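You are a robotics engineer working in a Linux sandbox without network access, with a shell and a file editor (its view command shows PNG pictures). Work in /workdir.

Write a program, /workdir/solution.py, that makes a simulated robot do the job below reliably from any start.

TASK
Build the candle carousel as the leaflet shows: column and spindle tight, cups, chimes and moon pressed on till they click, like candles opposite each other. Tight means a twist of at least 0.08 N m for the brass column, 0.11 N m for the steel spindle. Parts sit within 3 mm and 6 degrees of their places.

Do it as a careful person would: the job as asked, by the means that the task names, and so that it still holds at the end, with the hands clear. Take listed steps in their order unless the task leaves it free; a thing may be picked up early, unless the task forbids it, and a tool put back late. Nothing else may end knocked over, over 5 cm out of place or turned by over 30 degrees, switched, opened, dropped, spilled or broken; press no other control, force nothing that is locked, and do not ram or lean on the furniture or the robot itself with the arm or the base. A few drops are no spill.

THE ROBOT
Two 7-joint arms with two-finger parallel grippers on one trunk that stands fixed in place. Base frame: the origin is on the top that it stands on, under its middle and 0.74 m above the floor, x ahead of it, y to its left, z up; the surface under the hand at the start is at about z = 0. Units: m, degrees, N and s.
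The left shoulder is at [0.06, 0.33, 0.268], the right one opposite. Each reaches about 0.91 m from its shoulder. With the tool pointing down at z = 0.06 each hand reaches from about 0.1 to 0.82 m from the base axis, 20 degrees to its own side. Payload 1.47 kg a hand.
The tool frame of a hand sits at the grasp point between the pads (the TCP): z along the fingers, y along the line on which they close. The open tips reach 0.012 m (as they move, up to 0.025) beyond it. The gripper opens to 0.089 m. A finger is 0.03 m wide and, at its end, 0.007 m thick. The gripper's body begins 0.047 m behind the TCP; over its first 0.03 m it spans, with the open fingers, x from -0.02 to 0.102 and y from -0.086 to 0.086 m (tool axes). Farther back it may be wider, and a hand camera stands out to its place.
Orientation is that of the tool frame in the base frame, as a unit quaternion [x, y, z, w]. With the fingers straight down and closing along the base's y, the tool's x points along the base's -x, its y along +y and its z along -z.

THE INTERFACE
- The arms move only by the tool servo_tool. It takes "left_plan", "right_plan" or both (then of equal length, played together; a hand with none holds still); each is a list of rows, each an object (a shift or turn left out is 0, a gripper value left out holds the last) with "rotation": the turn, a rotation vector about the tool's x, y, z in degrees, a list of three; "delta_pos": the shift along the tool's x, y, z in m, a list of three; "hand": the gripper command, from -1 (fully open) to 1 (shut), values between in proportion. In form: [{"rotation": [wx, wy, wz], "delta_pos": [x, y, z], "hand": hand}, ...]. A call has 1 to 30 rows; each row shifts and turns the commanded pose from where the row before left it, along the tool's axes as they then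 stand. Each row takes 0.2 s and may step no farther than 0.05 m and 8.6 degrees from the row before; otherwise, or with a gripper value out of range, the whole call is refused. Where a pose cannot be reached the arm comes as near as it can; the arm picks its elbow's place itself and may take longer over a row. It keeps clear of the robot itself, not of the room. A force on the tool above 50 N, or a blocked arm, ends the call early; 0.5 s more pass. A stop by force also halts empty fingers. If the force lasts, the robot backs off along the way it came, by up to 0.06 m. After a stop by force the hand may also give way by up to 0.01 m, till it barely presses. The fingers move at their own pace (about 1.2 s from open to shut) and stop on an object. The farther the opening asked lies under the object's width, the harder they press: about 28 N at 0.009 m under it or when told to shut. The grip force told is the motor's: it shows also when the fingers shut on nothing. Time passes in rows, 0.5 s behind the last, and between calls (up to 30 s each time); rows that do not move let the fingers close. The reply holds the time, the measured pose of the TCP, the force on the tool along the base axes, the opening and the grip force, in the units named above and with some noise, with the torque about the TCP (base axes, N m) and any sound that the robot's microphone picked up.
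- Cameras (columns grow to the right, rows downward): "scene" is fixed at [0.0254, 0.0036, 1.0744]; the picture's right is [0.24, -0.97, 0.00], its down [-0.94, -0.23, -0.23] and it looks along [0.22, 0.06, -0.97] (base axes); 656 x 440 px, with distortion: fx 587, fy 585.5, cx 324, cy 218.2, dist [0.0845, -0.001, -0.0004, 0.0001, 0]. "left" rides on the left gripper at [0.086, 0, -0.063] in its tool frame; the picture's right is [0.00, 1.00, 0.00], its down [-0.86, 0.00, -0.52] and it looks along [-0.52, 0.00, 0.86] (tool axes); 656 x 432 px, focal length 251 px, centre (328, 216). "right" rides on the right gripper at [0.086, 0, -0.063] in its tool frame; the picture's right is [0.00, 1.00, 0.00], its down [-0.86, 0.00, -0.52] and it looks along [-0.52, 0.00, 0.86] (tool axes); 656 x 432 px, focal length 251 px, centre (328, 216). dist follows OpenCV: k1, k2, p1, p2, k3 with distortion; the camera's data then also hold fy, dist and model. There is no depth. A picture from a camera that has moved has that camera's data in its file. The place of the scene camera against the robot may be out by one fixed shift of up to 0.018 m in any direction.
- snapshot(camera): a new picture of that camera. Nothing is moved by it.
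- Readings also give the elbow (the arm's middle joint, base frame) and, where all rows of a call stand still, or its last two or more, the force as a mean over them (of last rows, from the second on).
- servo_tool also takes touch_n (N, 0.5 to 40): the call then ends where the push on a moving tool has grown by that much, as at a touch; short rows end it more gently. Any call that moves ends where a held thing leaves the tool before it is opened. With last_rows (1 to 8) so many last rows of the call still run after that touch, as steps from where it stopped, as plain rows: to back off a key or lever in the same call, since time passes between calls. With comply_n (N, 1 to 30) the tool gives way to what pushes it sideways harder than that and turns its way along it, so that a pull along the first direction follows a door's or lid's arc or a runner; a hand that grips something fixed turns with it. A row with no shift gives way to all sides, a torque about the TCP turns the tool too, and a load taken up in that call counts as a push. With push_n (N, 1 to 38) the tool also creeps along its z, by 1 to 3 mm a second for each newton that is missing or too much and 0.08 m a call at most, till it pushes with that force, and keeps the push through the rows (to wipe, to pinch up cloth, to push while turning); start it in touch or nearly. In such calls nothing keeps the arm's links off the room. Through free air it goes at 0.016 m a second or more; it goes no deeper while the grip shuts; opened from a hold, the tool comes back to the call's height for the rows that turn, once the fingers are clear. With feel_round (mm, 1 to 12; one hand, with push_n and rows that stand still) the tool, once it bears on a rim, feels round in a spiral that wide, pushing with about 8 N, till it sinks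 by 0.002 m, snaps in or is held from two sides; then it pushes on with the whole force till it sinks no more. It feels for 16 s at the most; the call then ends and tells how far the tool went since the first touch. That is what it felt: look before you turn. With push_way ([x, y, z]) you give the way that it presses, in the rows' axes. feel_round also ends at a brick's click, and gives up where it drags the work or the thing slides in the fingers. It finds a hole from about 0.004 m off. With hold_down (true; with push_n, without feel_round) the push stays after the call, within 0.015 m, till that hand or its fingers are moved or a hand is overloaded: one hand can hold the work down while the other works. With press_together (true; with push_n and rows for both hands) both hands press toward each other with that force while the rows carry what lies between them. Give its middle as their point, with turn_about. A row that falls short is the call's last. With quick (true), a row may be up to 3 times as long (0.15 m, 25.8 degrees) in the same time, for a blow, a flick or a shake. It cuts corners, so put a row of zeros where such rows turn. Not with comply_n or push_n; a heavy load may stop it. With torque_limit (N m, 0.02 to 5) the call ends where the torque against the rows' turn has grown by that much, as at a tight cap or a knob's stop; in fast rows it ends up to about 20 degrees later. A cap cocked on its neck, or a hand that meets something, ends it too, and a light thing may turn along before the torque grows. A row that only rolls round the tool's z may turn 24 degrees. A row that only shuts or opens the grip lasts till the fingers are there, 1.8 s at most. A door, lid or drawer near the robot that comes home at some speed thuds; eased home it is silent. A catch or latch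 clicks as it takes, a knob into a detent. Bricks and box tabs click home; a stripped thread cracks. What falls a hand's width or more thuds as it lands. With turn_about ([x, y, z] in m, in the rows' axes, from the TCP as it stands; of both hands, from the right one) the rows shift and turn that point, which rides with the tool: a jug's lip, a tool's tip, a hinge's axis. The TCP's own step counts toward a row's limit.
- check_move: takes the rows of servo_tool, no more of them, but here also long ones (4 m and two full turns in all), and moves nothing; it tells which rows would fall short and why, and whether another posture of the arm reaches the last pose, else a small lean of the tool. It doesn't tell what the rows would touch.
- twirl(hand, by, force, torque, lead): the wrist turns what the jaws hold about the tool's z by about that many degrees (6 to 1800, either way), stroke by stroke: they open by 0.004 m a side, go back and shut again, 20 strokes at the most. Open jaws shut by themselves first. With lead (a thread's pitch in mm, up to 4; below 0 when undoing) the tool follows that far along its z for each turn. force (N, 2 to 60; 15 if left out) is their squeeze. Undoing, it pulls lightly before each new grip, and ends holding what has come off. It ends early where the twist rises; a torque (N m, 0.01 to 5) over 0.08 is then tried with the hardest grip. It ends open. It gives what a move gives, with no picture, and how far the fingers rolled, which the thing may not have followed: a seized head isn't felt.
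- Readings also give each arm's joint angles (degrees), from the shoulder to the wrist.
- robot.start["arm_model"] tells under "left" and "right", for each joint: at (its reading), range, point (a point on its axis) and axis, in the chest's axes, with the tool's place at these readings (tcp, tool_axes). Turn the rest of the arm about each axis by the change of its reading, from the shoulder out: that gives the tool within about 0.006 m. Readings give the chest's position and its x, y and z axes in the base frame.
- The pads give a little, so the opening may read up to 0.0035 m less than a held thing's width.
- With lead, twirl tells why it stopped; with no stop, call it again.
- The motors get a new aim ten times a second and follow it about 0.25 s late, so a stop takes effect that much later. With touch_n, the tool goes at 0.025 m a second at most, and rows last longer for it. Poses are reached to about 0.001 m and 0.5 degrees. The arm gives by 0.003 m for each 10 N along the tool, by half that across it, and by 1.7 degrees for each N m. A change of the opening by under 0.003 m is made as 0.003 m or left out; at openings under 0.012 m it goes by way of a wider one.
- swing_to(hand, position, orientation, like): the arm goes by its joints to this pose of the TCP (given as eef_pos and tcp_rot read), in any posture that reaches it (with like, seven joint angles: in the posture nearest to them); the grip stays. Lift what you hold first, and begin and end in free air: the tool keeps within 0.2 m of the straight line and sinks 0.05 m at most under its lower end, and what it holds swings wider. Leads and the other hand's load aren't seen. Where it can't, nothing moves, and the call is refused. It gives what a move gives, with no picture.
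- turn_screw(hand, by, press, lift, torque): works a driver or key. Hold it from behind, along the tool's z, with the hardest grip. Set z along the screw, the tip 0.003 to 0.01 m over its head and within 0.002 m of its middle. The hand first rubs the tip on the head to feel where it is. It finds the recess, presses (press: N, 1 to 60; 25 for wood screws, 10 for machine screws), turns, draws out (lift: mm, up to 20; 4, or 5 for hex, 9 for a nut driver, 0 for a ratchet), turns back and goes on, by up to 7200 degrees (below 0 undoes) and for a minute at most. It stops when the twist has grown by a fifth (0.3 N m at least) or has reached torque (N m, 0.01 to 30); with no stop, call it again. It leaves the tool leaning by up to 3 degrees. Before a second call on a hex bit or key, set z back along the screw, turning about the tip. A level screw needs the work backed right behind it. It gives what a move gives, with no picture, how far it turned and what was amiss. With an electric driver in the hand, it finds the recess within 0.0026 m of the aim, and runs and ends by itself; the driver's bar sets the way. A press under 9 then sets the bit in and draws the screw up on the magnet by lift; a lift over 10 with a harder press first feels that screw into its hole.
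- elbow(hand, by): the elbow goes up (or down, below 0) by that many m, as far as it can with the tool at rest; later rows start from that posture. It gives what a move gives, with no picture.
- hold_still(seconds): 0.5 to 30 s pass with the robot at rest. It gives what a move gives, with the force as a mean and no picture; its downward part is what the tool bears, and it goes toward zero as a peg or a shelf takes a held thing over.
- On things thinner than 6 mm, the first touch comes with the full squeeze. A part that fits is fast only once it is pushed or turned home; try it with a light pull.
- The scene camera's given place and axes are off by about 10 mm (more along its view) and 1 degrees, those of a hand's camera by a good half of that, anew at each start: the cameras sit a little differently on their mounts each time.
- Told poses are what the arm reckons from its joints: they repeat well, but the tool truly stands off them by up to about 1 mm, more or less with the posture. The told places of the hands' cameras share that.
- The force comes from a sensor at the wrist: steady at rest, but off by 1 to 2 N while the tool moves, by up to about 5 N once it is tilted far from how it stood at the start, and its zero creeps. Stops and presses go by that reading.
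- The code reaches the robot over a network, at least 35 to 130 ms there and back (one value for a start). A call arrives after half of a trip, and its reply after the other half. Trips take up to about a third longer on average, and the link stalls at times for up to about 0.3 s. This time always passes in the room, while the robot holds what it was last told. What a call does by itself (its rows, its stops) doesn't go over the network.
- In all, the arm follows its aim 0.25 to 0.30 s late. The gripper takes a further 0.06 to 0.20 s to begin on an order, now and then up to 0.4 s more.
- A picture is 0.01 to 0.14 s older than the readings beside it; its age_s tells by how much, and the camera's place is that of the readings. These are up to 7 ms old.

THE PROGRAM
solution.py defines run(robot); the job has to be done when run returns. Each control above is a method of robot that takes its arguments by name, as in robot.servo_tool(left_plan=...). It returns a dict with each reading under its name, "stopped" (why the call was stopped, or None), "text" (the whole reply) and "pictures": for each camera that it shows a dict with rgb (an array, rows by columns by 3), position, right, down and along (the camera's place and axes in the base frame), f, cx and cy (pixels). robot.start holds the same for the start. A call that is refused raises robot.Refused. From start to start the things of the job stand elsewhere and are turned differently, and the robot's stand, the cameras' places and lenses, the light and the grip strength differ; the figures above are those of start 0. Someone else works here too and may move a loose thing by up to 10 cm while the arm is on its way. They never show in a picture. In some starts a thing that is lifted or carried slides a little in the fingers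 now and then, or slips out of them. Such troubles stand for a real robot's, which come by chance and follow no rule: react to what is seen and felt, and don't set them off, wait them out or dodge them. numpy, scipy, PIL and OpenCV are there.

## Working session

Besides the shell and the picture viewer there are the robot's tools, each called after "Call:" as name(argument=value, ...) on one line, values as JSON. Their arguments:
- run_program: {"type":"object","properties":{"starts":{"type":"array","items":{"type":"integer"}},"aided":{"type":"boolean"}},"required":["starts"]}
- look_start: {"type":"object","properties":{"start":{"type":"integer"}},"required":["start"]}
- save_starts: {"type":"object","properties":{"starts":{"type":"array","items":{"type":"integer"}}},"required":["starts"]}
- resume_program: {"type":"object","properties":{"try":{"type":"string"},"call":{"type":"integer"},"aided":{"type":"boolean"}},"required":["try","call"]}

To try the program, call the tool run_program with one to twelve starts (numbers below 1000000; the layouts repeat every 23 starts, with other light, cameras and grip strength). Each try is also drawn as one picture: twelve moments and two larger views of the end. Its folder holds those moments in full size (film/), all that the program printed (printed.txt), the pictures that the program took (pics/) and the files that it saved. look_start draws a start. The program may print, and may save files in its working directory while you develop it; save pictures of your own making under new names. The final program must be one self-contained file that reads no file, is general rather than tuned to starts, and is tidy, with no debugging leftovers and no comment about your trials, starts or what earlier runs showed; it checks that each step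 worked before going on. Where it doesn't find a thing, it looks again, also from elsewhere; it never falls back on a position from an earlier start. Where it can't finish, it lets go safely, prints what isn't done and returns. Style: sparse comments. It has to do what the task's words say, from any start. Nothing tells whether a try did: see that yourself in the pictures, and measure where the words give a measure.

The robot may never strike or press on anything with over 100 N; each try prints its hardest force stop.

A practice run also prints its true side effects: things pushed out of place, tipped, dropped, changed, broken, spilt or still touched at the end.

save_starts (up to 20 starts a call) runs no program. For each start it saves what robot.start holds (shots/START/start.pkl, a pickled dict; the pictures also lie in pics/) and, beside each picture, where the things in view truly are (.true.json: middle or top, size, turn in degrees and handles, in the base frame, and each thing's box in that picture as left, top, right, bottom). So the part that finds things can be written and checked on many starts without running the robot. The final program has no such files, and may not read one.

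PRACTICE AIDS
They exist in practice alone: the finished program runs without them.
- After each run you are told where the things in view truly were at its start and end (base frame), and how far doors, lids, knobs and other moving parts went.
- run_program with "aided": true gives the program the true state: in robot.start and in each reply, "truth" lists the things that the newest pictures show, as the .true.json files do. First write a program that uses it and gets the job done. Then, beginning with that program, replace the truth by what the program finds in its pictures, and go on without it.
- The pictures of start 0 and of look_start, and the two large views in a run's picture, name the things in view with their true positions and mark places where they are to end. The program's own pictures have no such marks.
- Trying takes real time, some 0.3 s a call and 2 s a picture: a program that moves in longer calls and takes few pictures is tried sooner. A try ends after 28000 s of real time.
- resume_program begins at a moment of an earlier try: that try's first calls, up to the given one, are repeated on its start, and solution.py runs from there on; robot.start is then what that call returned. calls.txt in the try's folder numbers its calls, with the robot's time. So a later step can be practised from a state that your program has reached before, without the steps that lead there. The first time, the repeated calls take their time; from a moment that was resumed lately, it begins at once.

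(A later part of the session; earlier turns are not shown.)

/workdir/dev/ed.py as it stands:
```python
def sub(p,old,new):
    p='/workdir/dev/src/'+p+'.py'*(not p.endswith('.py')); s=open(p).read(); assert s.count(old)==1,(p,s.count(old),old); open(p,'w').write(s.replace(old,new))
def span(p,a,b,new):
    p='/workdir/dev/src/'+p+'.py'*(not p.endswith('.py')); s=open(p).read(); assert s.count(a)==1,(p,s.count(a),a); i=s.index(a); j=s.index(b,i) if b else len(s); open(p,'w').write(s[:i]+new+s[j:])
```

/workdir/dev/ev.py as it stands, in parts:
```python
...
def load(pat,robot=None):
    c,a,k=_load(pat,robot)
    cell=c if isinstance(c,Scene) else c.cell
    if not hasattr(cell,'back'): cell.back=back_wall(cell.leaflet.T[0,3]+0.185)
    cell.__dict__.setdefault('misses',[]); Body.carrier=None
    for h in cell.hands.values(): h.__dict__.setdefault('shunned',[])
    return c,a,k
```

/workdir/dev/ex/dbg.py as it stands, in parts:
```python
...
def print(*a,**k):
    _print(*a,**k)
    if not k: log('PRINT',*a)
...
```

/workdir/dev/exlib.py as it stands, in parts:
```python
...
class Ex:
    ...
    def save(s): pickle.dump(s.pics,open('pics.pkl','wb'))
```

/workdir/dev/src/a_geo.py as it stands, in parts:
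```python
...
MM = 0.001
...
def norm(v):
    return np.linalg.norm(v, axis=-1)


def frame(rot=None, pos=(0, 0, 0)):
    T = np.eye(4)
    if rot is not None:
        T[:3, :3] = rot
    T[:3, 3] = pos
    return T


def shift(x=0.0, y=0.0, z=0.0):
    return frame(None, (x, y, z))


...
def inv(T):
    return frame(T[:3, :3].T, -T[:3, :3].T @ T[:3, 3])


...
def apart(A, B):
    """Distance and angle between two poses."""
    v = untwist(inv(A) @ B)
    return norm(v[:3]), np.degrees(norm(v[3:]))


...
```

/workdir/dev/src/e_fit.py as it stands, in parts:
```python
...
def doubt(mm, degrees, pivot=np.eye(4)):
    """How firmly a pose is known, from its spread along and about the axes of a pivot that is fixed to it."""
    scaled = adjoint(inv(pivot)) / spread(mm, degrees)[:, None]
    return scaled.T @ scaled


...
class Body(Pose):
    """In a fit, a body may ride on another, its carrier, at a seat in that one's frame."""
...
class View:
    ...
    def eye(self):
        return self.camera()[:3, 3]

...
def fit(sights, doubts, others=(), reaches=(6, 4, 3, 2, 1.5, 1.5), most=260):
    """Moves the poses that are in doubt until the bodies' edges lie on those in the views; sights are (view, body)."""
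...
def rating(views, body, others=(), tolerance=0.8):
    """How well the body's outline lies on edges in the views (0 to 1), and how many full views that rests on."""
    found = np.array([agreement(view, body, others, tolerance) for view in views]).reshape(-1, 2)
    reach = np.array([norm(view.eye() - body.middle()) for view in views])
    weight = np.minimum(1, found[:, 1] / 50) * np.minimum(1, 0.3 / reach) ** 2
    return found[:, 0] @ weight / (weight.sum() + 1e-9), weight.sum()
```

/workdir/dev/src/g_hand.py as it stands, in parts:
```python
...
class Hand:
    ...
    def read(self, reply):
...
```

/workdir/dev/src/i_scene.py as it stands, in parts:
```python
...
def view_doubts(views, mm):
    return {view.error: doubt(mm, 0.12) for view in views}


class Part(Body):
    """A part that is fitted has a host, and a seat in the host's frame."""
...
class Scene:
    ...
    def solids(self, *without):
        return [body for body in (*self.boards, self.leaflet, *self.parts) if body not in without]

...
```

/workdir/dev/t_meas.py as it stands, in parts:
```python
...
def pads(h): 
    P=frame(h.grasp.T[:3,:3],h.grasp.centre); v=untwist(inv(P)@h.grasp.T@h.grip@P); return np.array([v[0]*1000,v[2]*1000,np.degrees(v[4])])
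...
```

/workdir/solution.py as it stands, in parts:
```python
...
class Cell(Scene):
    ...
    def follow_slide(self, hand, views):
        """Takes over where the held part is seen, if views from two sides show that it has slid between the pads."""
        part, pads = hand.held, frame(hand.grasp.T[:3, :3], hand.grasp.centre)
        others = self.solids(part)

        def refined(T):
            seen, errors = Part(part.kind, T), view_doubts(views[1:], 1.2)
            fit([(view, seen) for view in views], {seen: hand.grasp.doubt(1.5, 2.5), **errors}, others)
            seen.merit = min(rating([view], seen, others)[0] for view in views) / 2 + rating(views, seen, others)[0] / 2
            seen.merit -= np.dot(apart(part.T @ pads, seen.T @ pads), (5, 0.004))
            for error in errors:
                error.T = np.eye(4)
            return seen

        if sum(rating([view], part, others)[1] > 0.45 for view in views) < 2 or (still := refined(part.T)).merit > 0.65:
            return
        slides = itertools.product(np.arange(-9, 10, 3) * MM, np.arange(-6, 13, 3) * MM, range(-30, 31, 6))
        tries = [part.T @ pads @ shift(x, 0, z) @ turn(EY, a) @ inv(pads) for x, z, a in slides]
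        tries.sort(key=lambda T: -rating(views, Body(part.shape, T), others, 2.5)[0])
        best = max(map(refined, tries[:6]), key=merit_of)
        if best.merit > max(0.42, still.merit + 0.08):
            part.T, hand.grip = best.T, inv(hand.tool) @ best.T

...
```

```bash
cd /workdir; sed -n 95,151p runs/043_start84/log.txt | cut -c1-220; cat dev/src/g_hand.py
```

```text
#57 t131 < pick grasp [ 0.  0. 62.] w17.7 fam (0, 1) lean 0 
#57 t131 < fetch left 
#57 t131 > place left
#57 t131 > bring left
#58 t132   . swing l [429.5 210.4 259.9] F [-0.1  0.1 -1.1] Mz -0.01 o 18.0 q [ 15 -17   2 129   1  68 -28] off 0
#59 t135   . swing l [308.9  22.1 201.5] F [ 0.2  0.  -1.2] Mz 0.01 o 18.0 q [ 32 -13  18 135   5  58  42] off 2
#60 t135   . snap left
#60 t135 > check_carousel
#60 t135 < check_carousel True [309.9 22.7 -0.0] y25.5 t0.0 0.94/1.00 
#61 t137   . servo l [309.6  22.7 117.1] F [ 0.  -0.2 -1. ] Mz 0.01 o 18.0 q [ 32  -4  19 142   3  42  44]
#62 t138   . servo l [310.5  22.4 112.2] F [ 2.6 -1.7 -2.5] Mz 0.01 o 17.7 q [ 32  -4  19 142   2  41  44] !! stopped in row 4 (left hand): TOUCH; 
#63 t139   . servo l [308.6  23.7 112.9] F [-0.9  0.4 -1.6] Mz 0.01 o 17.7 q [ 32  -4  19 142   3  42  44]
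#64 t141   . swing r [ 353.6 -128.   461.3] F [-0.3 -0.1 -0.1] Mz -0.05 o 88.8 q [ 35 -63 -11 155  50  34 102] off 1
#65 t144   . swing r [ 254.9 -127.6  220.4] F [ 0.4 -0.7  0.7] Mz 0.04 o 88.8 q [ 96 -83 -35 170 119 -41  32] off 0
#66 t145   . swing r [277.4 -65.6 175. ] F [-0.3 -0.1  0.3] Mz -0.03 o 88.8 q [ 62 -41 -11 172 115  10  50] off 2
#67 t146   . servo r [277.3 -66.  127. ] F [-0.3  0.   0.4] Mz -0.05 o 88.8 q [ 51 -28  -6 172 130  24  31]
#68 t146   . snap right
#69 t146   . snap left
#69 t146 > follow_slide left
#69 t146 < follow_slide 2 views slid [0.2 -0.4 -0.0 | -0.1 -0.2 0.2] cpu 2.6
#69 t146 > measure left base
#69 t146 < measure 0.53 slid [0.7 0.7 1.3 | -0.2 -0.7 0.3] host [308.3 23.8 -0.8] y25.5 t0.1 0.86 
#69 t146 > insert left base
#70 t151   . servo l [309.8  23.7 111.7] F [-8.1  9.1 22.6] Mz 0.01 o 17.7 q [ 32  -4  19 142   3  41  44]
#71 t153   . servo l [309.8  23.8 111.6] F [-0.5  1.   1. ] Mz 0.01 o 17.7 q [ 32  -4  19 142   3  41  44] !! stopped in row 3 (left hand): TOUCH; 
#72 t154   . servo l [309.2  23.1 114. ] F [ 0.6  0.8 -1.2] Mz 0.00 o 17.7 q [ 32  -4  19 142   3  42  44]
#73 t155   . servo l [309.7  23.  114.3] F [-0.5  0.5 -1.6] Mz 0.00 o 17.7 q [ 32  -4  19 142   3  42  44]
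#74 t156   . servo l [310.4  22.8 111.6] F [-0.2  0.1  0.3] Mz 0.01 o 17.7 q [ 31  -4  19 142   3  41  44] !! stopped in row 4 (left hand): TOUCH; 
#75 t157   . servo l [310.   23.1 114.2] F [-0.1 -0.6 -1.4] Mz 0.00 o 17.7 q [ 31  -4  19 142   3  42  44]
#76 t159   . servo l [309.4  23.3 114.3] F [ 0.5 -0.7 -1.1] Mz 0.01 o 17.7 q [ 32  -4  19 142   3  42  44]
#77 t160   . servo l [309.5  22.8 111.6] F [-0.3 -0.3  0.9] Mz -0.01 o 17.7 q [ 31  -4  19 142   3  41  44] !! stopped in row 5 (left hand): TOUCH; 
#78 t161   . servo l [309.1  23.4 114.5] F [ 0.3 -0.4 -1.5] Mz 0.00 o 17.7 q [ 32  -4  19 142   3  42  44]
#79 t162   . servo l [310.8  22.  111.6] F [-2.1  2.9 12.9] Mz 0.00 o 17.7 q [ 31  -3  19 142   3  41  44]
#79 t162 < insert False left [ 1.2 -1.3 23.6] 
#80 t163   . servo r [277.1 -66.4 174.5] F [-0.2 -0.2  0.1] Mz -0.03 o 88.8 q [ 60 -41  -9 172 114  11  51]
#81 t165   . swing r [ 255.  -127.5  220.3] F [-0.1 -0.1  0.2] Mz -0.02 o 88.8 q [ 96 -83 -35 171 118 -41  33] off 1
#82 t168   . swing r [ 353.1 -127.7  460. ] F [-0.8  0.1  0.4] Mz -0.11 o 88.8 q [ 35 -63 -11 155  50  34 102] off 0
#83 t170   . swing r [ 299.8 -320.6  299.7] F [-0.2  0.1  0.6] Mz -0.01 o 88.8 q [ -5 -48   5 144   4  85 148] off 0
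#84 t173   . swing r [401.  -86.5 174.5] F [-0.1 -0.3 -0.1] Mz -0.04 o 88.8 q [ 14  13  -2 120  46  84  40] off 1
#85 t174   . servo r [400.6 -86.1 141.2] F [-0.2 -0.2  0. ] Mz -0.05 o 88.8 q [ 14  17  -2 121  47  81  37]
#86 t174   . snap right
#87 t174   . snap left
#87 t174 > follow_slide left
#87 t174 < follow_slide 2 views slid [0.7 0.7 1.3 | -0.2 -0.7 0.3] cpu 2.7
#87 t174 > measure left base
#87 t174 < measure 0.44 slid [1.5 1.6 2.1 | 0.3 -1.7 0.3] host [308.2 24.0 -0.8] y25.6 t0.1 0.87 
#87 t174 > insert left base
#88 t178   . servo l [312.2  20.8 111. ] F [-1.6  2.6 18.1] Mz -0.01 o 18.0 q [ 31  -4  19 143   3  39  44]
#89 t179   . servo l [312.3  20.2 110.8] F [-1.   0.8  1.6] Mz 0.00 o 18.0 q [ 31  -4  19 143   3  39  44] !! stopped in row 4 (left hand): TOUCH; 
#90 t180   . servo l [312.4  20.6 113.3] F [-0.1 -0.4 -0.9] Mz 0.00 o 18.0 q [ 31  -4  19 143   3  39  44]
#91 t182   . servo l [312.5  20.5 113.6] F [-0.1 -0.5 -0.8] Mz 0.00 o 18.0 q [ 31  -4  19 143   3  39  44]
#92 t183   . servo l [313.   19.9 111.1] F [0.4 0.3 1. ] Mz 0.00 o 18.0 q [ 31  -4  19 143   3  39  44] !! stopped in row 5 (left hand): TOUCH; 
#93 t184   . servo l [312.9  19.8 113.6] F [-0.1 -0.8 -0.8] Mz 0.01 o 18.0 q [ 31  -4  19 143   3  39  44]
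#94 t185   . servo l [313.2  20.8 113.9] F [ 0.1 -0.8 -0.8] Mz 0.00 o 18.0 q [ 31  -4  19 143   3  39  43]
#95 t187   . servo l [313.2  20.8 111. ] F [0.1 0.  0.4] Mz 0.01 o 18.0 q [ 31  -4  19 143   3  39  44] !! stopped in row 4 (left hand): TOUCH; 
#96 t188   . servo l [313.2  20.9 113.7] F [-0.5 -0.6 -1.3] Mz 0.00 o 18.0 q [ 31  -4  19 143   3  39  43]
#97 t189   . servo l [314.2  19.5 110.8] F [-0.8  3.3 12.6] Mz -0.01 o 18.0 q [ 31  -4  19 143   2  39  44]


# ---------------------------------------------------------------- the hands

CAMERA_TURN = Rotation.from_euler("zy", [90, -31.15], degrees=True).as_matrix()
CAMERA_PLACE = {"left": (0.0862, 0, -0.0639), "right": (0.0862, 0, -0.0617)}
WIDE = 0.0887


class Trouble(Exception):
    """A step that didn't work."""


class Shortfall(Trouble):
    """Rows that the arm couldn't follow."""


class Hand:
    """T is the tool as the joints tell it, aim as it is commanded; sag leads from T to where it truly hangs."""

    def __init__(self, cell, name, model):
        self.cell, self.name, self.side = cell, name, 1 if name == "left" else -1
        self.arm = Arm(model, shift(*cell.robot.start["chest position"]))
        self.camera, self.mount = frame(CAMERA_TURN, CAMERA_PLACE[name]), Pose()
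        self.held = self.grip = self.grasp = self.aim = None
        self.trail, self.shunned = [], []
        self.sag, self.zero, self.ceiling, self.backing = np.eye(4), np.zeros(3), 0.0, 0.0

    @property
    def other(self):
        return self.cell.hands[OTHER[self.name]]

    @property
    def tool(self):
        return self.T @ self.sag

    def read(self, reply):
        def reading(what):
            return np.array(reply[f"{self.name}_{what}"])

        self.q, self.opening = reading("joint angles"), float(reading("opening"))
        self.T = frame(Rotation.from_quat(reading("tcp_rot")).as_matrix(), reading("eef_pos"))
        self.moment = reading("moment")
        self.force = np.array(reply.get(f"{self.name}_mean force", reading("contact_force")))
        if self.aim is None or apart(self.aim, self.T)[0] > 0.005 + 0.0008 * norm(self.force):
            self.aim = self.T
        if self.held:
            self.held.T = self.tool @ self.grip

    def gripper(self):
        return Body(gripper_shape(round(self.opening / MM)), self.tool)

    def load(self):
        return self.held and Body(self.held.shape, self.grip)

    def row_to(self, T):
        """One row, as finely as the arm takes it."""
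        step = untwist(inv(self.aim) @ T)
        by, about = step[:3].round(4), np.degrees(step[3:]).round(1)
        self.aim = self.aim @ twist(np.r_[by, np.radians(about)])
        return {"delta_pos": by.tolist(), "rotation": about.tolist()}

    def servo(self, poses, rest=0, **options):
        """Commands the poses one after the other; tells whether a limit among the options ended that."""
        poses = poses + [None] * rest
        for i in range(0, len(poses), 30):
            start = self.aim
            rows = [{} if T is None else self.row_to(T) for T in poses[i:i + 30]]
            end = self.aim
            reply = self.cell.call("servo_tool", **{f"{self.name}_plan": rows}, **options)
            stopped = reply["stopped"]
            if "out of reach" in reply["text"] and not stopped and apart(end, self.T)[0] > 0.003:
                self.aim = self.T
                self.shunned.append(self.q)
                raise Shortfall(f"the {self.name} hand fell short of its aim")
            if stopped and "row's line" in stopped:
                course, gone = end[:3, 3] - start[:3, 3], self.T[:3, 3] - start[:3, 3]
                self.aim = between(start, end, gone @ course / (course @ course + 1e-12))
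            elif stopped:
                self.aim = self.T
            if stopped and "asked" not in stopped:
                raise Trouble(f"the {self.name} hand was stopped: {stopped}")
            if stopped:
                return True
        return False

    def line(self, target, step=0.04, **options):
        return self.servo(steps(self.aim, target @ inv(self.sag), step, 8), **options)

    def move(self, by, **options):
        return self.line(moved(self.aim @ self.sag, by), **options)

    def roll(self, degrees, lead=0.0, **options):
        turns = np.linspace(0, degrees, int(abs(degrees) / 23.8) + 2)[1:]
        return self.servo([self.aim @ turn(EZ, a) @ shift(0, 0, lead * a / 360) for a in turns], **options)

    def free_roll(self, way):
        """How far the tool can roll in one of the two ways."""
        room = self.arm.roll_room(self.q, way)
        space = Space(self, skip=[p for p in self.cell.parts if norm(p.T[:2, 3] - self.T[:2, 3]) < 0.01])
        blocked = [a - 15 for a in np.arange(15, room + 15, 15) if space.tool(self.T @ turn(EZ, way * a), self.opening) < 0]
        return way * max(0, min([room, *blocked]))

    def jaws(self, opening):
        if abs(opening - self.opening) > 0.002 or not opening:
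            command = float(np.clip(1 - 2 * opening / WIDE, -1, 1))
            self.cell.call("servo_tool", **{f"{self.name}_plan": [{"hand": command}]})

    def close_on(self, part, grasp):
        self.zero = self.force
        self.jaws(0)
        if not -0.003 < self.opening - grasp.width < 0.002:
            width = self.opening
            self.cell.misses.append(Part(part.kind, part.T, part.shape))
            self.jaws(max(grasp.wide, width + 0.008))
            raise Trouble(f"the fingers closed to {width / MM:.0f} mm, not on the {part.kind}")
        grip = inv(self.tool) @ part.T @ grasp.T @ grasp.grip
        self.grip = shift(y=-apply(grip, grasp.centre)[1]) @ grip
        self.held, self.grasp, part.shape = part, grasp, shape_of(part.kind)

    def let_go(self):
        self.held = None
        self.jaws(self.grasp.loose)

    def lift(self, height, pivot=None):
        """Lifts the part gently. One that stands in a hole is first set upright about the pivot, and rocked if it binds."""
        start, tilts = self.tool, [np.eye(4)] * 2
        if pivot is not None:
            rocks = [turn(EX, 0)] + [turn(axis, a) for axis in (EX, EY) for a in (2, -2)]
            tilts = [shift(*pivot) @ rock @ aligning(self.held.T[:3, 2], EZ) @ shift(*-pivot) for rock in rocks]
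        for tilt in tilts:
            if max(apart(tilt @ start, self.tool) / np.array([MM, 0.8])) > 1:
                self.line(tilt @ start, step=0.003, rest=2)
            if not self.move(height * EZ, step=0.002, rest=2, touch_n=4.5) and self.force[2] > self.zero[2] - 3.5:
                return
        self.line(start, rest=2)
        kind = self.held.kind
        self.let_go()
        raise Trouble(f"the {kind} is caught")

    def shove(self, goal, most):
        """Presses down in small steps, giving way sideways, until it clicks, is past the goal or has that force."""
        for _ in range(24):
            force, miss = self.force - self.zero, goal[:3, 3] - self.tool[:3, 3]
            if self.cell.clicked or force[2] > most or miss[2] > (0.005 if most > 20 else -0.0004):
                break
            aside = 0.14 * MM * force + 0.5 * (miss - miss.clip(-0.5 * MM, 0.5 * MM))
            self.move((*aside[:2], -0.0018 if most > 20 else -0.0012), rest=2)
        self.line(moved(self.tool, 0.0003 * EZ), step=0.005, rest=2)

    def tug(self):
        """Tells by a light pull whether the held part is fast."""
        start = self.tool[2, 3]
        for _ in range(12):
            self.move(MM * EZ, rest=2)
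            if (pull := self.zero[2] - self.force[2]) > 2.5:
                self.move(-0.3 * MM * pull * EZ)
                return True
            if self.tool[2, 3] > start + 0.0035:
                break
        return False

    def swing(self, q):
        self.aim, self.sag = self.arm.pose(q)[0], np.eye(4)
        try:
            reply = self.cell.call("swing_to", hand=self.name, position=self.aim[:3, 3].tolist(), like=q.tolist(),
                                   orientation=Rotation.from_matrix(self.aim[:3, :3]).as_quat().tolist())
        except self.cell.robot.Refused:
            self.aim = self.T
            return False
        if reply["stopped"]:
            self.aim = self.T
            raise Trouble(f"the {self.name} hand was stopped: {reply['stopped']}")
        return True

    def glide(self, goal):
        """Joint-wise straight to the goal, in as many swings as keep the tool near its chords."""
        path = self.arm.pose(np.linspace(self.q, goal, 13))[:, :3, 3]
        bulge = norm(np.cross(path - path[0], unit(path[-1] - path[0] + 1e-6))).max()
        sag = min(path[0, 2], path[-1, 2]) - path[:, 2].min()
        if bulge < 0.16 and sag < 0.035 and self.swing(goal):
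            return np.abs(goal - self.q).max() < 20
        stops = self.q + np.outer((0.5, 0.4, 0.6, 0.3, 0.7), goal - self.q)
        stop = stops[self.arm.plainness(stops).argmax()]
        return np.abs(goal - self.q).max() > 12 and self.glide(stop) and self.glide(goal)

    def retreat(self, by, step):
        """Close by the robot's body, where rows may be refused every way, short swings take over."""
        goal = moved(self.aim, by)
        try:
            self.move(by, step=step)
        except Shortfall:
            for T in steps(self.T, goal, 0.03, 8):
                (q,), (reached,) = self.arm.solve(T, self.q[None])
                if not (reached and self.swing(q)):
                    self.ceiling = 0.0
                    raise

    def withdraw(self):
        """Backs out of where the fingers are and rises to the height from which the hand came down."""
        backing, self.backing = self.backing, 0.0
        if backing:
            self.retreat(-backing * self.T[:3, 2], 0.015)
        if self.ceiling > self.T[2, 3] + 0.003:
            self.retreat((self.ceiling - self.T[2, 3]) * EZ, 0.025 if self.held else 0.035)
        self.ceiling = 0.0

    def travel(self, way, effort=300):
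        """Goes to the top of the way, above all loose things; tells whether it got there."""
        self.withdraw()
        space = Space(self, extra=[slab((-300, 900), (-900, 900), (0, self.cell.level() / MM - 12))])
        near = LOADED_BOUNDS if self.held else EMPTY_BOUNDS
        for first, bounds in [(0, near), (3, near), (0, near)] + [(0, NO_BOUNDS)] * 2 * (effort > 50):
            goals = way.postures[first:first + 3]
            route = len(goals) and space.route(goals, self.opening, self.load(), bounds, effort)
            if route:
                self.trail = [self.q, *route]
                arrived = all(self.glide(q) for q in route)
                distance, turned = apart(way.poses[0], self.T)
                if arrived or distance < 0.004 and turned < 2 and len(space.tracks(self.q[None], way.poses)[0]):
                    self.ceiling = way.poses[0][2, 3]
                    return True
        return False

    def follow(self, way):
        if not (way and self.travel(way)):
            raise Trouble(f"the {self.name} hand found no free way")

    def park(self, busy=None):
        """Goes aside; farther, where it can, if the other hand is to be busy at a point on this side."""
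        self.withdraw()
        spots = [(0.3, 0.32, 0.3), (0.2, 0.68, 0.3), (0.52, 0.33, 0.44), (0.22, 0.34, 0.27)]
        if farther := busy is not None and busy[1] * self.side > 0.1:
            spots = [spots[2]] if busy[0] < 0.3 else [spots[1], spots[3]]
        places = [moved(pointing(-yaw * self.side), (x, y * self.side, z)) for x, y, z in spots for yaw in (30, -30, 90, 0)]
        if any(apart(T, self.T)[0] < 0.01 for T in places):
            return
        space = Space(self)
        ways = filter(None, (space.way([T], self.opening, self.load()) for T in places))
        if not any(self.travel(way) for way in itertools.islice(ways, 4)) and not farther:
            raise Trouble(f"the {self.name} hand found no way aside")

    def facing(self, point, distance, attitude):
        """The tool's pose in which the camera sees the point clear of the fingers."""
        camera = attitude @ self.camera
        return moved(attitude, point - distance * camera[:3, :3] @ unit((0, -0.24, 1)) - camera[:3, 3])

    def snap(self):
        view = View(self.cell.call("snapshot", camera=self.name)["pictures"][self.name], self.mount)
        self.sag = inv(self.T) @ view.told @ inv(self.camera)
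        place = shift(0, self.opening / 2, tip_of(self.opening))
        view.fingers = [Body(shape_of("finger"), self.tool @ turn(EZ, a) @ place) for a in (0, 180)]
        view.gripper = Body(gripper_shape(round(self.opening / MM), camera=False), self.tool)
        view.screens = [self.other.gripper()]
        view.screens += [Body(Balls(h.arm.balls(h.q)[0], BALL_RADIUS)) for h in (self, self.other)]
        if self.held:
            self.held.T = self.tool @ self.grip
        return view

    def calibrate(self, view):
        """Finds where the camera sits on the hand from the dark outline of the fingers."""
        lines = []
        for finger in view.fingers:
            index, trust = view.contour(finger, most=140)
            lines.append(view.lines(finger, index[(trust == 1) & (finger.shape.at[index, 2] > -0.025)]))
        local, _, normal = map(np.vstack, zip(*lines))
        guesses = np.array(list(itertools.product(np.arange(-0.022, 0.023, 0.002), repeat=3)))
        uv, light = view.pixels(local - guesses[:, None]), np.log(view.rgb.mean(2) + 8)
        contrast = np.clip(view.sample(uv + 4 * normal, light) - view.sample(uv - 4 * normal, light), 0, 0.7)
        self.mount.T = self.mount.T @ shift(*guesses[contrast.mean(1).argmax()])
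        fit([(view, finger) for finger in view.fingers], {self.mount: doubt(6, 0.7)}, reaches=(6, 4, 3, 2, 1.5))
```

```bash
cd /workdir; sed -n 40,96p runs/043_start84/log.txt | cut -c1-200; ls runs/043_start84 runs/043_start84/pics | head -70; grep -n "JOINTS" -A12 dev/src/c_parts.py | head -60
```

```text
#37 t72   . snap left
#38 t74   . swing l [105.7 161.8 213.3] F [ 0.4 -0.7 -0.1] Mz 0.02 o 88.8 q [ 29 -80  30 163  30  95  17] off 1
#39 t74   . snap left
#40 t76   . swing l [159.7 446.  264.4] F [-0.3 -0.5  0.2] Mz 0.01 o 88.8 q [-36 -72  -8 157  -7  94  -8] off 0
#41 t76   . snap left
#41 t76 > locate_fixtures
#41 t76 < locate_fixtures True cpu 2.1
#41 t76 > search
#41 t76 > identify
#41 t76 < identify 18 views, missing ['vane'] cpu 36.8
#41 t76 < search ['vane'] cpu 36.8
#41 t76 < survey wall 0.598 missing ['vane']
      base [309.8 22.2 -0.2] y25.5 t0.0 m0.00 TRUE d[-0.2  0.2  0.4] y-155.0 t0
      cup [254.9 290.9 17.2] y-112.1 t0.5 m0.84 TRUE d[ 0.  -0.2 -1. ] y-90.0 t0
      cup [465.1 290.8 16.6] y148.0 t0.5 m0.81 TRUE d[-0.  -0.3 -1.7] y-90.0 t0
      cup [325.0 290.8 17.2] y-124.4 t0.9 m0.82 TRUE d[-0.1 -0.4 -1. ] y-90.0 t0
      cup [395.1 290.8 16.8] y75.6 t0.6 m0.80 TRUE d[-0.1 -0.3 -1.4] y-90.0 t0
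      column [429.5 210.8 6.6] y44.6 t0.5 m0.80 
      moon [482.5 -143.5 25.8] y9.8 t99.8 m0.73 
      hub [400.7 -233.2 17.5] y-48.9 t0.2 m0.80 TRUE d[-0.3 -0.2 -0.9] y-103.0 t0
      chime [337.8 -245.2 17.1] y86.0 t1.9 m0.88 
      chime [312.6 -185.4 17.3] y23.9 t1.1 m0.89 
      purple candle [255.1 365.6 2.7] y-175.8 t0.1 m0.88 TRUE d[-0.  -0.4  5.3] y-90.0 t0
      purple candle [394.6 365.3 2.7] y-77.7 t0.6 m0.86 TRUE d[ 0.  -0.3  5.3] y-90.0 t0
      bar [159.0 -160.6 0.2] y-61.3 t0.1 m0.82 TRUE d[-0.   0.4 -0.9] y-61.0 t0
      vane [299.9 -305.2 19.9] y-89.8 t3.3 m0.74 TRUE d[-0.7  0.5  5.4] y-90.0 t3
      vane [415.7 -305.1 19.0] y-89.7 t3.7 m0.78 TRUE d[-0.7 -0.4  4.6] y-90.0 t3
      vane [514.8 -314.0 19.8] y173.6 t27.4 m0.79 TRUE d[-0.9 -3.1  3.9] y172.0 t29
      vane [358.0 -305.2 19.3] y-90.0 t2.2 m0.76 TRUE d[-0.8  0.5  5. ] y-90.0 t3
      white candle [464.8 365.5 2.5] y45.3 t0.4 m0.80 TRUE d[ 0.1 -0.3  5.1] y-90.0 t0
      white candle [324.9 365.4 3.2] y-99.9 t0.1 m0.77 TRUE d[-0.  -0.6  5.8] y-90.0 t0
      spindle [320.0 210.8 5.7] y-121.0 t0.0 m0.70  cpu 40.7
#41 t76 > fetch column
#41 t76 > inspect column
#42 t109   . swing l [398.9 191.5 137.1] F [ 0.1 -0.2  0.2] Mz 0.00 o 88.8 q [ 10 -12  12 146   4  46  49] off 0
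#43 t109   . snap left
#44 t111   . swing l [159.2 445.8 264.5] F [-0.5 -0.1  0.7] Mz 0.00 o 88.8 q [-36 -72  -8 157  -7  94  -8] off 0
#45 t115   . swing l [451.1 186.5 144.1] F [-0.6 -0.5 -0.2] Mz -0.06 o 88.8 q [ 24  26   5  99 -15  94 -16] off 3
#46 t116 keys servo_tool ['stopped', 'text', 'time', 'left_eef_pos', 'left_tcp_rot', 'left_contact_force', 'left_moment', 'left_opening', 'left_gripper_force', 'left_joint angles', 'left_elbow', 'righ
#46 t116   . servo l [450.8 185.3 138.9] F [-0.4 -0.3 -0.2] Mz -0.03 o 88.8 q [ 24  26   5  99 -15  94 -16]
#47 t116   . snap left
#47 t116 < inspect 2 views m0.80 -> [430.3 211.3 7.4] y44.6 t0.4 m0.75 moved [0.9 -0.2 0.8 | -0.6 -0.6 0.0]  
#47 t116 > pick left column
#48 t118   . servo l [450.6 185.3 144. ] F [-0.5 -0.5 -0.6] Mz -0.05 o 88.8 q [ 24  26   5  98 -15  94 -16]
#49 t120   . servo l [450.6 185.3 143.8] F [-0.5 -0.4 -0.7] Mz -0.05 o 27.6 q [ 24  26   5  98 -15  94 -16]
#50 t122   . swing l [429.5 211.9 192. ] F [ 0.  -0.5  0.3] Mz 0.00 o 27.6 q [ 16 -14   2 137   0  56 -28] off 2
#51 t123   . servo l [430.  211.6 113.3] F [-0.5  0.   0.5] Mz 0.01 o 27.6 q [ 16  -5   2 144   0  41 -28]
#52 t123   . snap left
#52 t123 > approach left column
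#53 t124   . servo l [429.4 210.7 109.1] F [-0.5 -0.1  0.3] Mz 0.00 o 27.6 q [ 16  -5   2 144   0  40 -28]
#54 t125   . servo l [429.6 210.9  83.6] F [-0.3  0.   0.3] Mz 0.00 o 27.6 q [ 16  -1   2 145   0  36 -27]
#55 t127   . servo l [429.7 211.   83.7] F [-0.5  0.   0.3] Mz 0.01 o 18.0 q [ 16  -1   2 145   1  36 -28]
#55 t127 > lift left
#56 t130   . servo l [430.2 210.8 101.9] F [-0.7 -0.6  1.2] Mz 0.00 o 18.0 q [ 16  -4   2 144   1  39 -28]
#57 t131   . servo l [429.6 210.9 190.3] F [-0.3 -0.3 -1.5] Mz 0.01 o 18.0 q [ 15 -13   2 137   1  56 -28]
#57 t131 < pick grasp [ 0.  0. 62.] w17.7 fam (0, 1) lean 0 
#57 t131 < fetch left 
runs/043_start84:
calls.txt
ev
film
film.png
log.txt
pics
printed.txt
raw
solution.py

runs/043_start84/pics:
000_left.json
000_left.png
000_right.json
000_right.png
000_scene.json
000_scene.png
001_left.json
001_left.png
002_right.json
002_right.png
007_right.json
007_right.png
010_right.json
010_right.png
012_right.json
012_right.png
015_right.json
015_right.png
017_right.json
017_right.png
019_right.json
019_right.png
022_right.json
022_right.png
024_right.json
024_right.png
027_right.json
027_right.png
031_left.json
031_left.png
034_left.json
034_left.png
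036_left.json
036_left.png
039_left.json
039_left.png
041_left.json
041_left.png
043_left.json
043_left.png
046_left.json
046_left.png
048_left.json
048_left.png
050_left.json
050_left.png
053_left.json
053_left.png
058_left.json
058_left.png
064_left.json
064_left.png
073_left.json
073_left.png
083_right.json
083_right.png
084_left.json
084_left.png
```

```bash
cd /workdir; ls runs/043_start84/pics | sed -n 58,90p | tr '\n' ' '; sed -n 50,75p runs/043_start84/calls.txt | cut -c1-160; python3 -c "
from PIL import Image
import os
d='runs/043_start84/pics/'
names=['058_left','064_left','073_left','083_right','084_left']
ims=[Image.open(d+n+'.png').convert('RGB') for n in names]
W=Image.new('RGB',(656*2,432*2))
for i,im in enumerate([ims[1],ims[2],ims[3],ims[4]]): W.paste(im,((i%2)*656,(i//2)*432))
W.save('/tmp/v84.png')
"; grep -n "JOINTS" -A12 dev/src/*.py | sed -n 1,30p | cut -c1-200
```

```text
084_left.png 1002_left.json 1002_left.png 1003_right.json 1003_right.png 1008_left.json 1008_left.png 1013_right.json 1013_right.png 1016_right.json 1016_right.png 1018_right.json 1018_right.png 1021_right.json 1021_right.png 1030_right.json 1030_right.png 1034_left.json 1034_left.png 1035_right.json 1035_right.png 1040_left.json 1040_left.png 1043_right.json 1043_right.png 1045_right.json 1045_right.png 1047_right.json 1047_right.png 104_right.json 104_right.png 1050_right.json 1050_right.png 50 121.5 s swing_to
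51 122.6 s servo_tool
52 122.8 s snapshot
53 123.7 s servo_tool
54 125.4 s servo_tool
55 126.7 s servo_tool
56 129.6 s servo_tool
57 131.1 s servo_tool
58 132.5 s swing_to
59 135.0 s swing_to
60 135.2 s snapshot
61 136.7 s servo_tool
62 138.2 s servo_tool
63 139.1 s servo_tool
64 141.2 s swing_to
65 143.5 s swing_to
66 145.4 s swing_to
67 146.5 s servo_tool
68 146.6 s snapshot
69 146.8 s snapshot
70 151.4 s servo_tool
71 152.7 s servo_tool
72 153.6 s servo_tool
73 154.9 s servo_tool
74 156.4 s servo_tool
75 157.3 s servo_tool
dev/src/i_scene.py:65:        return [kind for kind in JOINTS for _ in range(KINDS[kind][1] - len(self.fitted(kind)))]
dev/src/i_scene.py-66-
dev/src/i_scene.py-67-    def carousel(self):
dev/src/i_scene.py-68-        return [part for part in self.parts if part.host or part is self.base]
dev/src/i_scene.py-69-
dev/src/i_scene.py-70-    def level(self):
dev/src/i_scene.py-71-        """The height that no loose part reaches, wherever it is put."""
dev/src/i_scene.py-72-        return 0.018 + max([0.05] + [2 * shape_of(kind).middle[2] for kind in self.unfitted()])
dev/src/i_scene.py-73-
dev/src/i_scene.py-74-    def top(self):
dev/src/i_scene.py-75-        return max(part.skin()[:, 2].max() for part in self.carousel())
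dev/src/i_scene.py-76-
dev/src/i_scene.py-77-    def floor(self, points):
--
dev/src/i_scene.py:95:        joint = JOINTS[kind]
dev/src/i_scene.py-96-        hosts = self.fitted(joint.host)
dev/src/i_scene.py-97-        if joint.host == "cup":
dev/src/i_scene.py-98-            bar = inv(self.fitted("bar")[0].T)
dev/src/i_scene.py-99-            hosts = [cup for cup in hosts if (np.prod(apply(bar, cup.T[:3, 3])[:2]) > 0) == (kind == "purple candle")]
dev/src/i_scene.py-100-        spots = [turn(EZ, bearing) @ shift(joint.radius * MM, 0, joint.level * MM) for bearing in joint.bearings]
dev/src/i_scene.py-101-        return [(host, spot) for host in hosts for spot in spots
dev/src/i_scene.py-102-                if not any(part.host is host and norm(part.seat[:3, 3] - spot[:3, 3]) < 0.006 for part in self.parts)]
dev/src/i_scene.py-103-
dev/src/i_scene.py-104-    def attach(self, part, host, seat):
dev/src/i_scene.py-105-        sag = turn(EY, 2.6 * (part.kind == "vane"))
dev/src/i_scene.py-106-        part.host, part.seat = host, seat @ sag if part.shape.turned else shift(*seat[:3, 3])
dev/src/i_scene.py-107-        self.parts.append(self.parts.pop(self.parts.index(part)))
--
dev/src/j_grasp.py:8:JOINTS = {
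dev/src/j_grasp.py-9-    "column": Joint("base", 14, 0, [0], 30, 10.6, 6.5, torque=0.08),
```

View /tmp/v84.png

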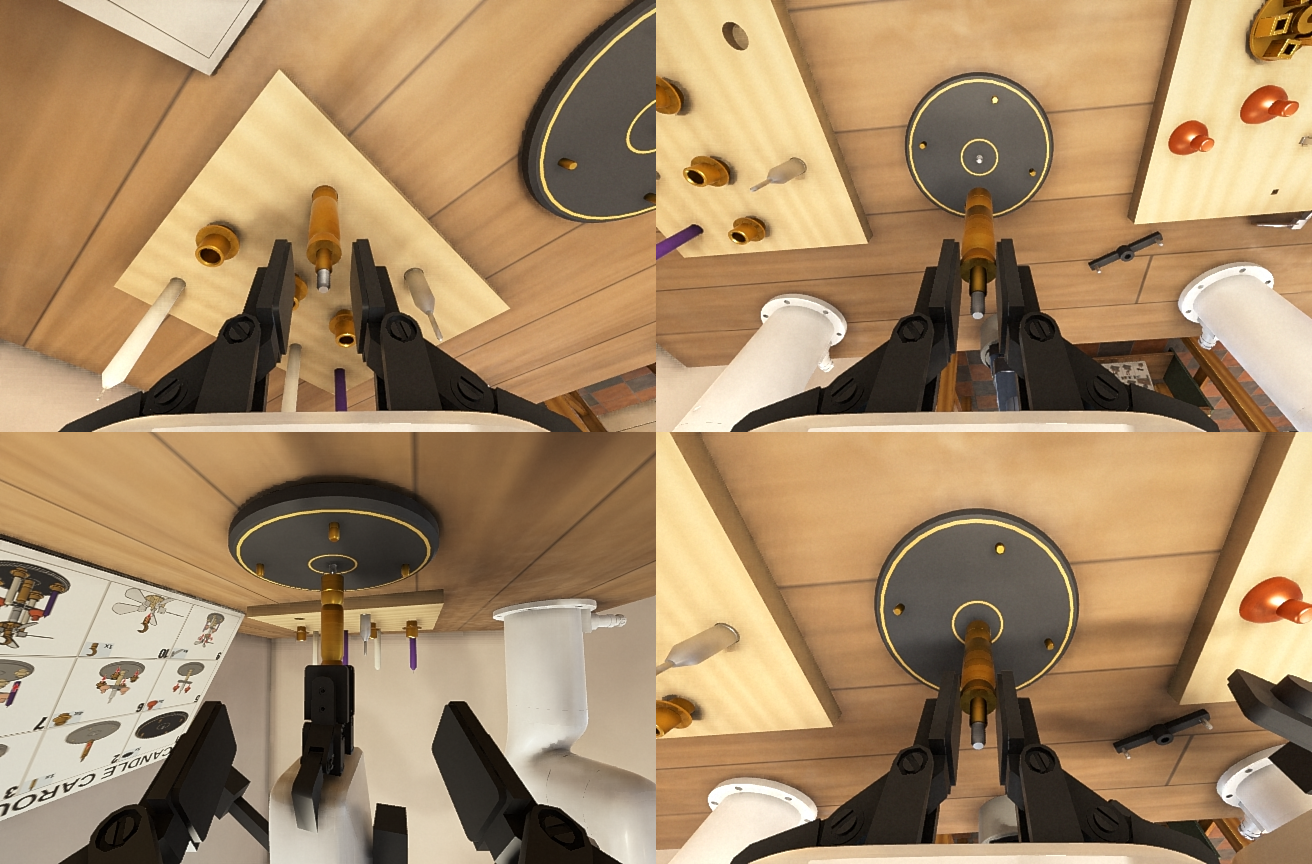

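```bash
cd /workdir; cat dev/ev.py; ls runs/043_start84/ev | head -20; sed -n 1,40p dev/src/j_grasp.py; cat dev/build.py
```

```text
exec(open('/workdir/dev/lib.py').read())
exec(open('/workdir/dev/ex/pk.py').read())
def out(ims,cols=4): sheet(ims,'/workdir/dev/v/a.png',cols=cols)
_load=load
def load(pat,robot=None):
    c,a,k=_load(pat,robot)
    cell=c if isinstance(c,Scene) else c.cell
    if not hasattr(cell,'back'): cell.back=back_wall(cell.leaflet.T[0,3]+0.185)
    cell.__dict__.setdefault('misses',[]); Body.carrier=None
    for h in cell.hands.values(): h.__dict__.setdefault('shunned',[])
    return c,a,k
0041_fetch.pkl
0041_identify.pkl
0041_locate_fixtures.pkl
0047_pick.pkl
0057_place.pkl
0060_check_carousel.pkl
0069_follow_slide.pkl
0069_insert.pkl
0069_measure.pkl
0087_follow_slide.pkl
0087_insert.pkl
0087_measure.pkl
0103_follow_slide.pkl
0103_insert.pkl
0103_measure.pkl
0119_follow_slide.pkl
0119_insert.pkl
0119_measure.pkl
0136_follow_slide.pkl
0136_insert.pkl


# ---------------------------------------------------------------- how parts are held and joined (sizes in mm)

# A part goes on its host at a level, at a radius and at one of the bearings, turned by any multiple of yaw.
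# It first meets the host at the height clear over its seat, and has entered once it is lower than mouth.
Joint = collections.namedtuple("Joint", "host level radius bearings yaw clear mouth click torque", defaults=(False, 0))
JOINTS = {
    "column": Joint("base", 14, 0, [0], 30, 10.6, 6.5, torque=0.08),
    "bar": Joint("column", 75, 0, [0], 90, 23.5, 10),
    "spindle": Joint("column", 88.8, 0, [0], 30, 9.7, 7.3, torque=0.11),
    "chime": Joint("bar", 7.2, 41, [0, 180], 15, 11, 7, click=True),
    "cup": Joint("base", 14, 58, [45, 135, 225, 315], 15, 9.5, 6, click=True),
    "purple candle": Joint("cup", 13, 0, [0], 15, 14.5, 11),
    "white candle": Joint("cup", 13, 0, [0], 15, 14.5, 11),
    "hub": Joint("spindle", 55.4, 0, [0], 30, 17, 12.5),
    "vane": Joint("hub", 20.7, 18.8, [0, 72, 144, 216, 288], 360, 12.5, 10),
    "moon": Joint("hub", 21.7, 0, [0], 20, 11.6, 7, click=True),
}
HUB_PIVOT = np.array([0, 0, 0.0177])

# Where the fingers can close on a part: the middle, the axis (r for any radius), the width, and how far past
# the middle the tips may reach.
PINCHES = {
    "column": [((0, 0, z), "r", 17.7, (2, 5)) for z in (12, 28, 55)],
    "bar": [((0, 0, 6.7), "z", 13.5, (2, 6)), ((0, 0, 9), "y", 17.6, (0, 5)),
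            *(((x, 0, 3.4), axis, width, (0, 2.4)) for x in (-24, 24) for axis, width in (("y", 11.2), ("z", 6.7))),
            *(((x, 0, z), axis, width, (0, 2.4)) for x in (-41, 41)
              for z, axis, width in ((3.4, "y", 11.2), (13, "x", 4.8), (8.85, "z", 17.7)))],
    "spindle": [((0, 0, z), "r", 16.1, (2, 5)) for z in (8, 25)],
    "chime": [((0, 0, 22), "r", 12.3, (2, 4.5)), ((0, 0, 2), "r", 33.5, (1, 5))],
    "cup": [((0, 0, z), "r", width, (2, 4.5)) for z, width in ((21, 19.2), (5.5, 16.9), (12, 32))],
    "candle": [((0, 0, z), "r", 12.8, (2, 4.5)) for z in (20, 45, 75)],
    "hub": [((0, 0, 28), "r", 6, (2, 4.5)), ((0, 0, 5), "r", 51.8, (2, 6))],
    "vane": [*(((x, 0, 6.75), "blade", 1.4, (-8, -4, 1)) for x in (42, 56)), ((8, 0, 6.5), "z", 13, (0, 2)),
             ((0, 0, -8.5), "x", 5.6, (1, 4)), ((0, 0, -8.5), "y", 5.8, (1, 4)), ((5.2, 0, 11), "x", 15.8, (1.8,)),
             ((5, 0, 7), "y", 5.8, (1, 4))],
    "moon": [((0, 0, 7), "r", 13.7, (2, 4.5)), ((-7, 0, 33), "y", 3.5, (0, 6))],
}

import glob,sys
src=''.join(open(f).read() for f in sorted(glob.glob('/workdir/dev/src/*.py')))
for n in sys.argv[1:]: src+='\n\n'+(n+'\n' if '=' in n else open('/workdir/dev/ex/%s.py'%n).read())
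compile(src,'solution.py','exec'); open('/workdir/solution.py','w').write(src); print(len(src.splitlines()),'lines')
```

```bash
cd /workdir; python3 dev/build.py; cat > /tmp/t84.py <<'E'
exec(open('/workdir/dev/ev.py').read())
c,a,k=load('/workdir/runs/043_start84/ev/0069_follow_slide.pkl')
hand,views=a
part=hand.held; pads=frame(hand.grasp.T[:3,:3],hand.grasp.centre); others=c.solids(part)
for z in range(-6,22,2):
    T=part.T@pads@shift(0,0,z*MM)@inv(pads)
    b=Body(part.shape,T)
    seen, errors = Part(part.kind, T), view_doubts(views[1:], 1.2)
    fit([(view, seen) for view in views], {seen: hand.grasp.doubt(1.5, 2.5), **errors}, others)
    print(z, np.round([rating([v],b,others,2.5) for v in views],2).ravel(), np.round([rating([v],seen,others) for v in views],2).ravel(), np.round((inv(pads)@inv(part.T)@seen.T@pads)[:3,3]/MM,1))
    for e in errors: e.T=np.eye(4)
E
python3 /tmp/t84.py
```

```text
2469 lines
-6 [0.5  1.   0.75 1.  ] [0.45 1.   0.81 1.  ] [-2.   0.2 -5.9]
-4 [0.52 1.   0.72 1.  ] [0.4  1.   0.82 1.  ] [ 1.4  0.2 -3.9]
-2 [0.58 1.   0.6  1.  ] [0.41 1.   0.81 1.  ] [ 1.4  0.2 -3.8]
0 [0.58 1.   0.63 1.  ] [0.46 1.   0.72 1.  ] [ 0.9  0.2 -1.3]
2 [0.57 1.   0.88 1.  ] [0.42 1.   0.88 1.  ] [-0.8  0.1  3.4]
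4 [0.59 1.   0.9  1.  ] [0.39 1.   0.87 1.  ] [-0.6  0.   5.1]
6 [0.58 1.   0.92 1.  ] [0.41 1.   0.87 1.  ] [-0.8  0.   5.5]
8 [0.55 1.   0.65 1.  ] [0.51 1.   0.84 1.  ] [2.2 0.  8.3]
10 [0.61 1.   0.67 1.  ] [0.53 1.   0.83 1.  ] [2.  0.  9.4]
12 [0.68 1.   0.78 1.  ] [0.64 1.   0.72 1.  ] [ 0.5 -0.  13. ]
14 [0.74 1.   0.72 1.  ] [0.87 1.   0.86 1.  ] [-0.8 -0.1 17.9]
16 [0.85 1.   0.77 1.  ] [0.88 1.   0.87 1.  ] [-1.  -0.1 18.2]
18 [0.9  1.   0.86 1.  ] [0.88 1.   0.87 1.  ] [-1.2 -0.1 18.4]
20 [0.78 1.   0.8  1.  ] [0.89 1.   0.87 1.  ] [-1.4 -0.1 18.7]
```

```bash
cd /workdir; cat > /tmp/e.py <<'E'
exec(open('/workdir/dev/ed.py').read())
sub('l_cell','np.arange(-6, 13, 3) * MM, range(-30, 31, 6))','np.arange(-6, 22, 3) * MM, range(-30, 31, 6))')
E
python3 /tmp/e.py; python3 dev/build.py; grep -n "np.arange(-6, 22" solution.py; cat > /tmp/t84b.py <<'E'
exec(open('/workdir/dev/ev.py').read())
import glob,time
c,a,k=load('/workdir/runs/043_start84/ev/0069_follow_slide.pkl')
hand,views=a
part=hand.held; pads=frame(hand.grasp.T[:3,:3],hand.grasp.centre); T0=part.T.copy()
t=time.time(); c.follow_slide(hand,views); print(np.round((inv(pads)@inv(T0)@part.T@pads)[:3,3]/MM,1), time.time()-t)
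E
python3 /tmp/t84b.py; ls runs/043_*/ev/*follow_slide* | wc -l; python3 -m pyflakes solution.py 2>&1 | head; grep -n "open(\|pickle\|import " solution.py
```

```text
2469 lines
2069:        slides = itertools.product(np.arange(-9, 10, 3) * MM, np.arange(-6, 22, 3) * MM, range(-30, 31, 6))
[-1.2 -0.1 18.4] 3.5667502880096436
271
python3.13: No module named pyflakes
2:import collections
3:import copy
4:import functools
5:import itertools
7:import cv2
8:import numpy as np
9:from scipy.linalg import block_diag
10:from scipy.spatial import ConvexHull, cKDTree
11:from scipy.spatial.transform import Rotation
```

```bash
cd /workdir; cat > /tmp/t_fs.py <<'E'
exec(open('/workdir/dev/ev.py').read())
import glob,time,sys
fs=sorted(glob.glob('/workdir/runs/043_*/ev/*follow_slide*'))[int(sys.argv[1])::2]
for f in fs:
    c,a,k=load(f)
    hand,views=a
    part=hand.held; pads=frame(hand.grasp.T[:3,:3],hand.grasp.centre); T0=part.T.copy()
    c.follow_slide(hand,views); d=inv(pads)@inv(T0)@part.T@pads
    if norm(d[:3,3])>1e-6: print(f[14:],part.kind,np.round(d[:3,3]/MM,1),round(apart(d,np.eye(4))[1],1),flush=True)
E
(python3 /tmp/t_fs.py 0 > /tmp/fs0.txt &  python3 /tmp/t_fs.py 1 > /tmp/fs1.txt; wait); cat /tmp/fs0.txt /tmp/fs1.txt | sort
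```

```text
043_start73/ev/0967_follow_slide.pkl vane [ 1.4  0.3 -2. ] 0.5
043_start79/ev/0084_follow_slide.pkl column [-0.9 -0.   3.5] 0.4
043_start84/ev/0069_follow_slide.pkl column [-1.2 -0.1 18.4] 0.5
043_start84/ev/0087_follow_slide.pkl column [-0.1 -0.1 18.7] 1.8
043_start84/ev/0103_follow_slide.pkl column [-0.8 -0.6 18.7] 6.4
043_start84/ev/0119_follow_slide.pkl column [-0.8 -0.5 22.3] 5.7
043_start84/ev/0136_follow_slide.pkl column [ 1.1  0.  20.7] 12.7
043_start84/ev/0153_follow_slide.pkl column [ 2.2 -0.2 20.6] 17.7
043_start84/ev/0674_follow_slide.pkl cup [-0.4 -0.1  4.6] 1.1
```

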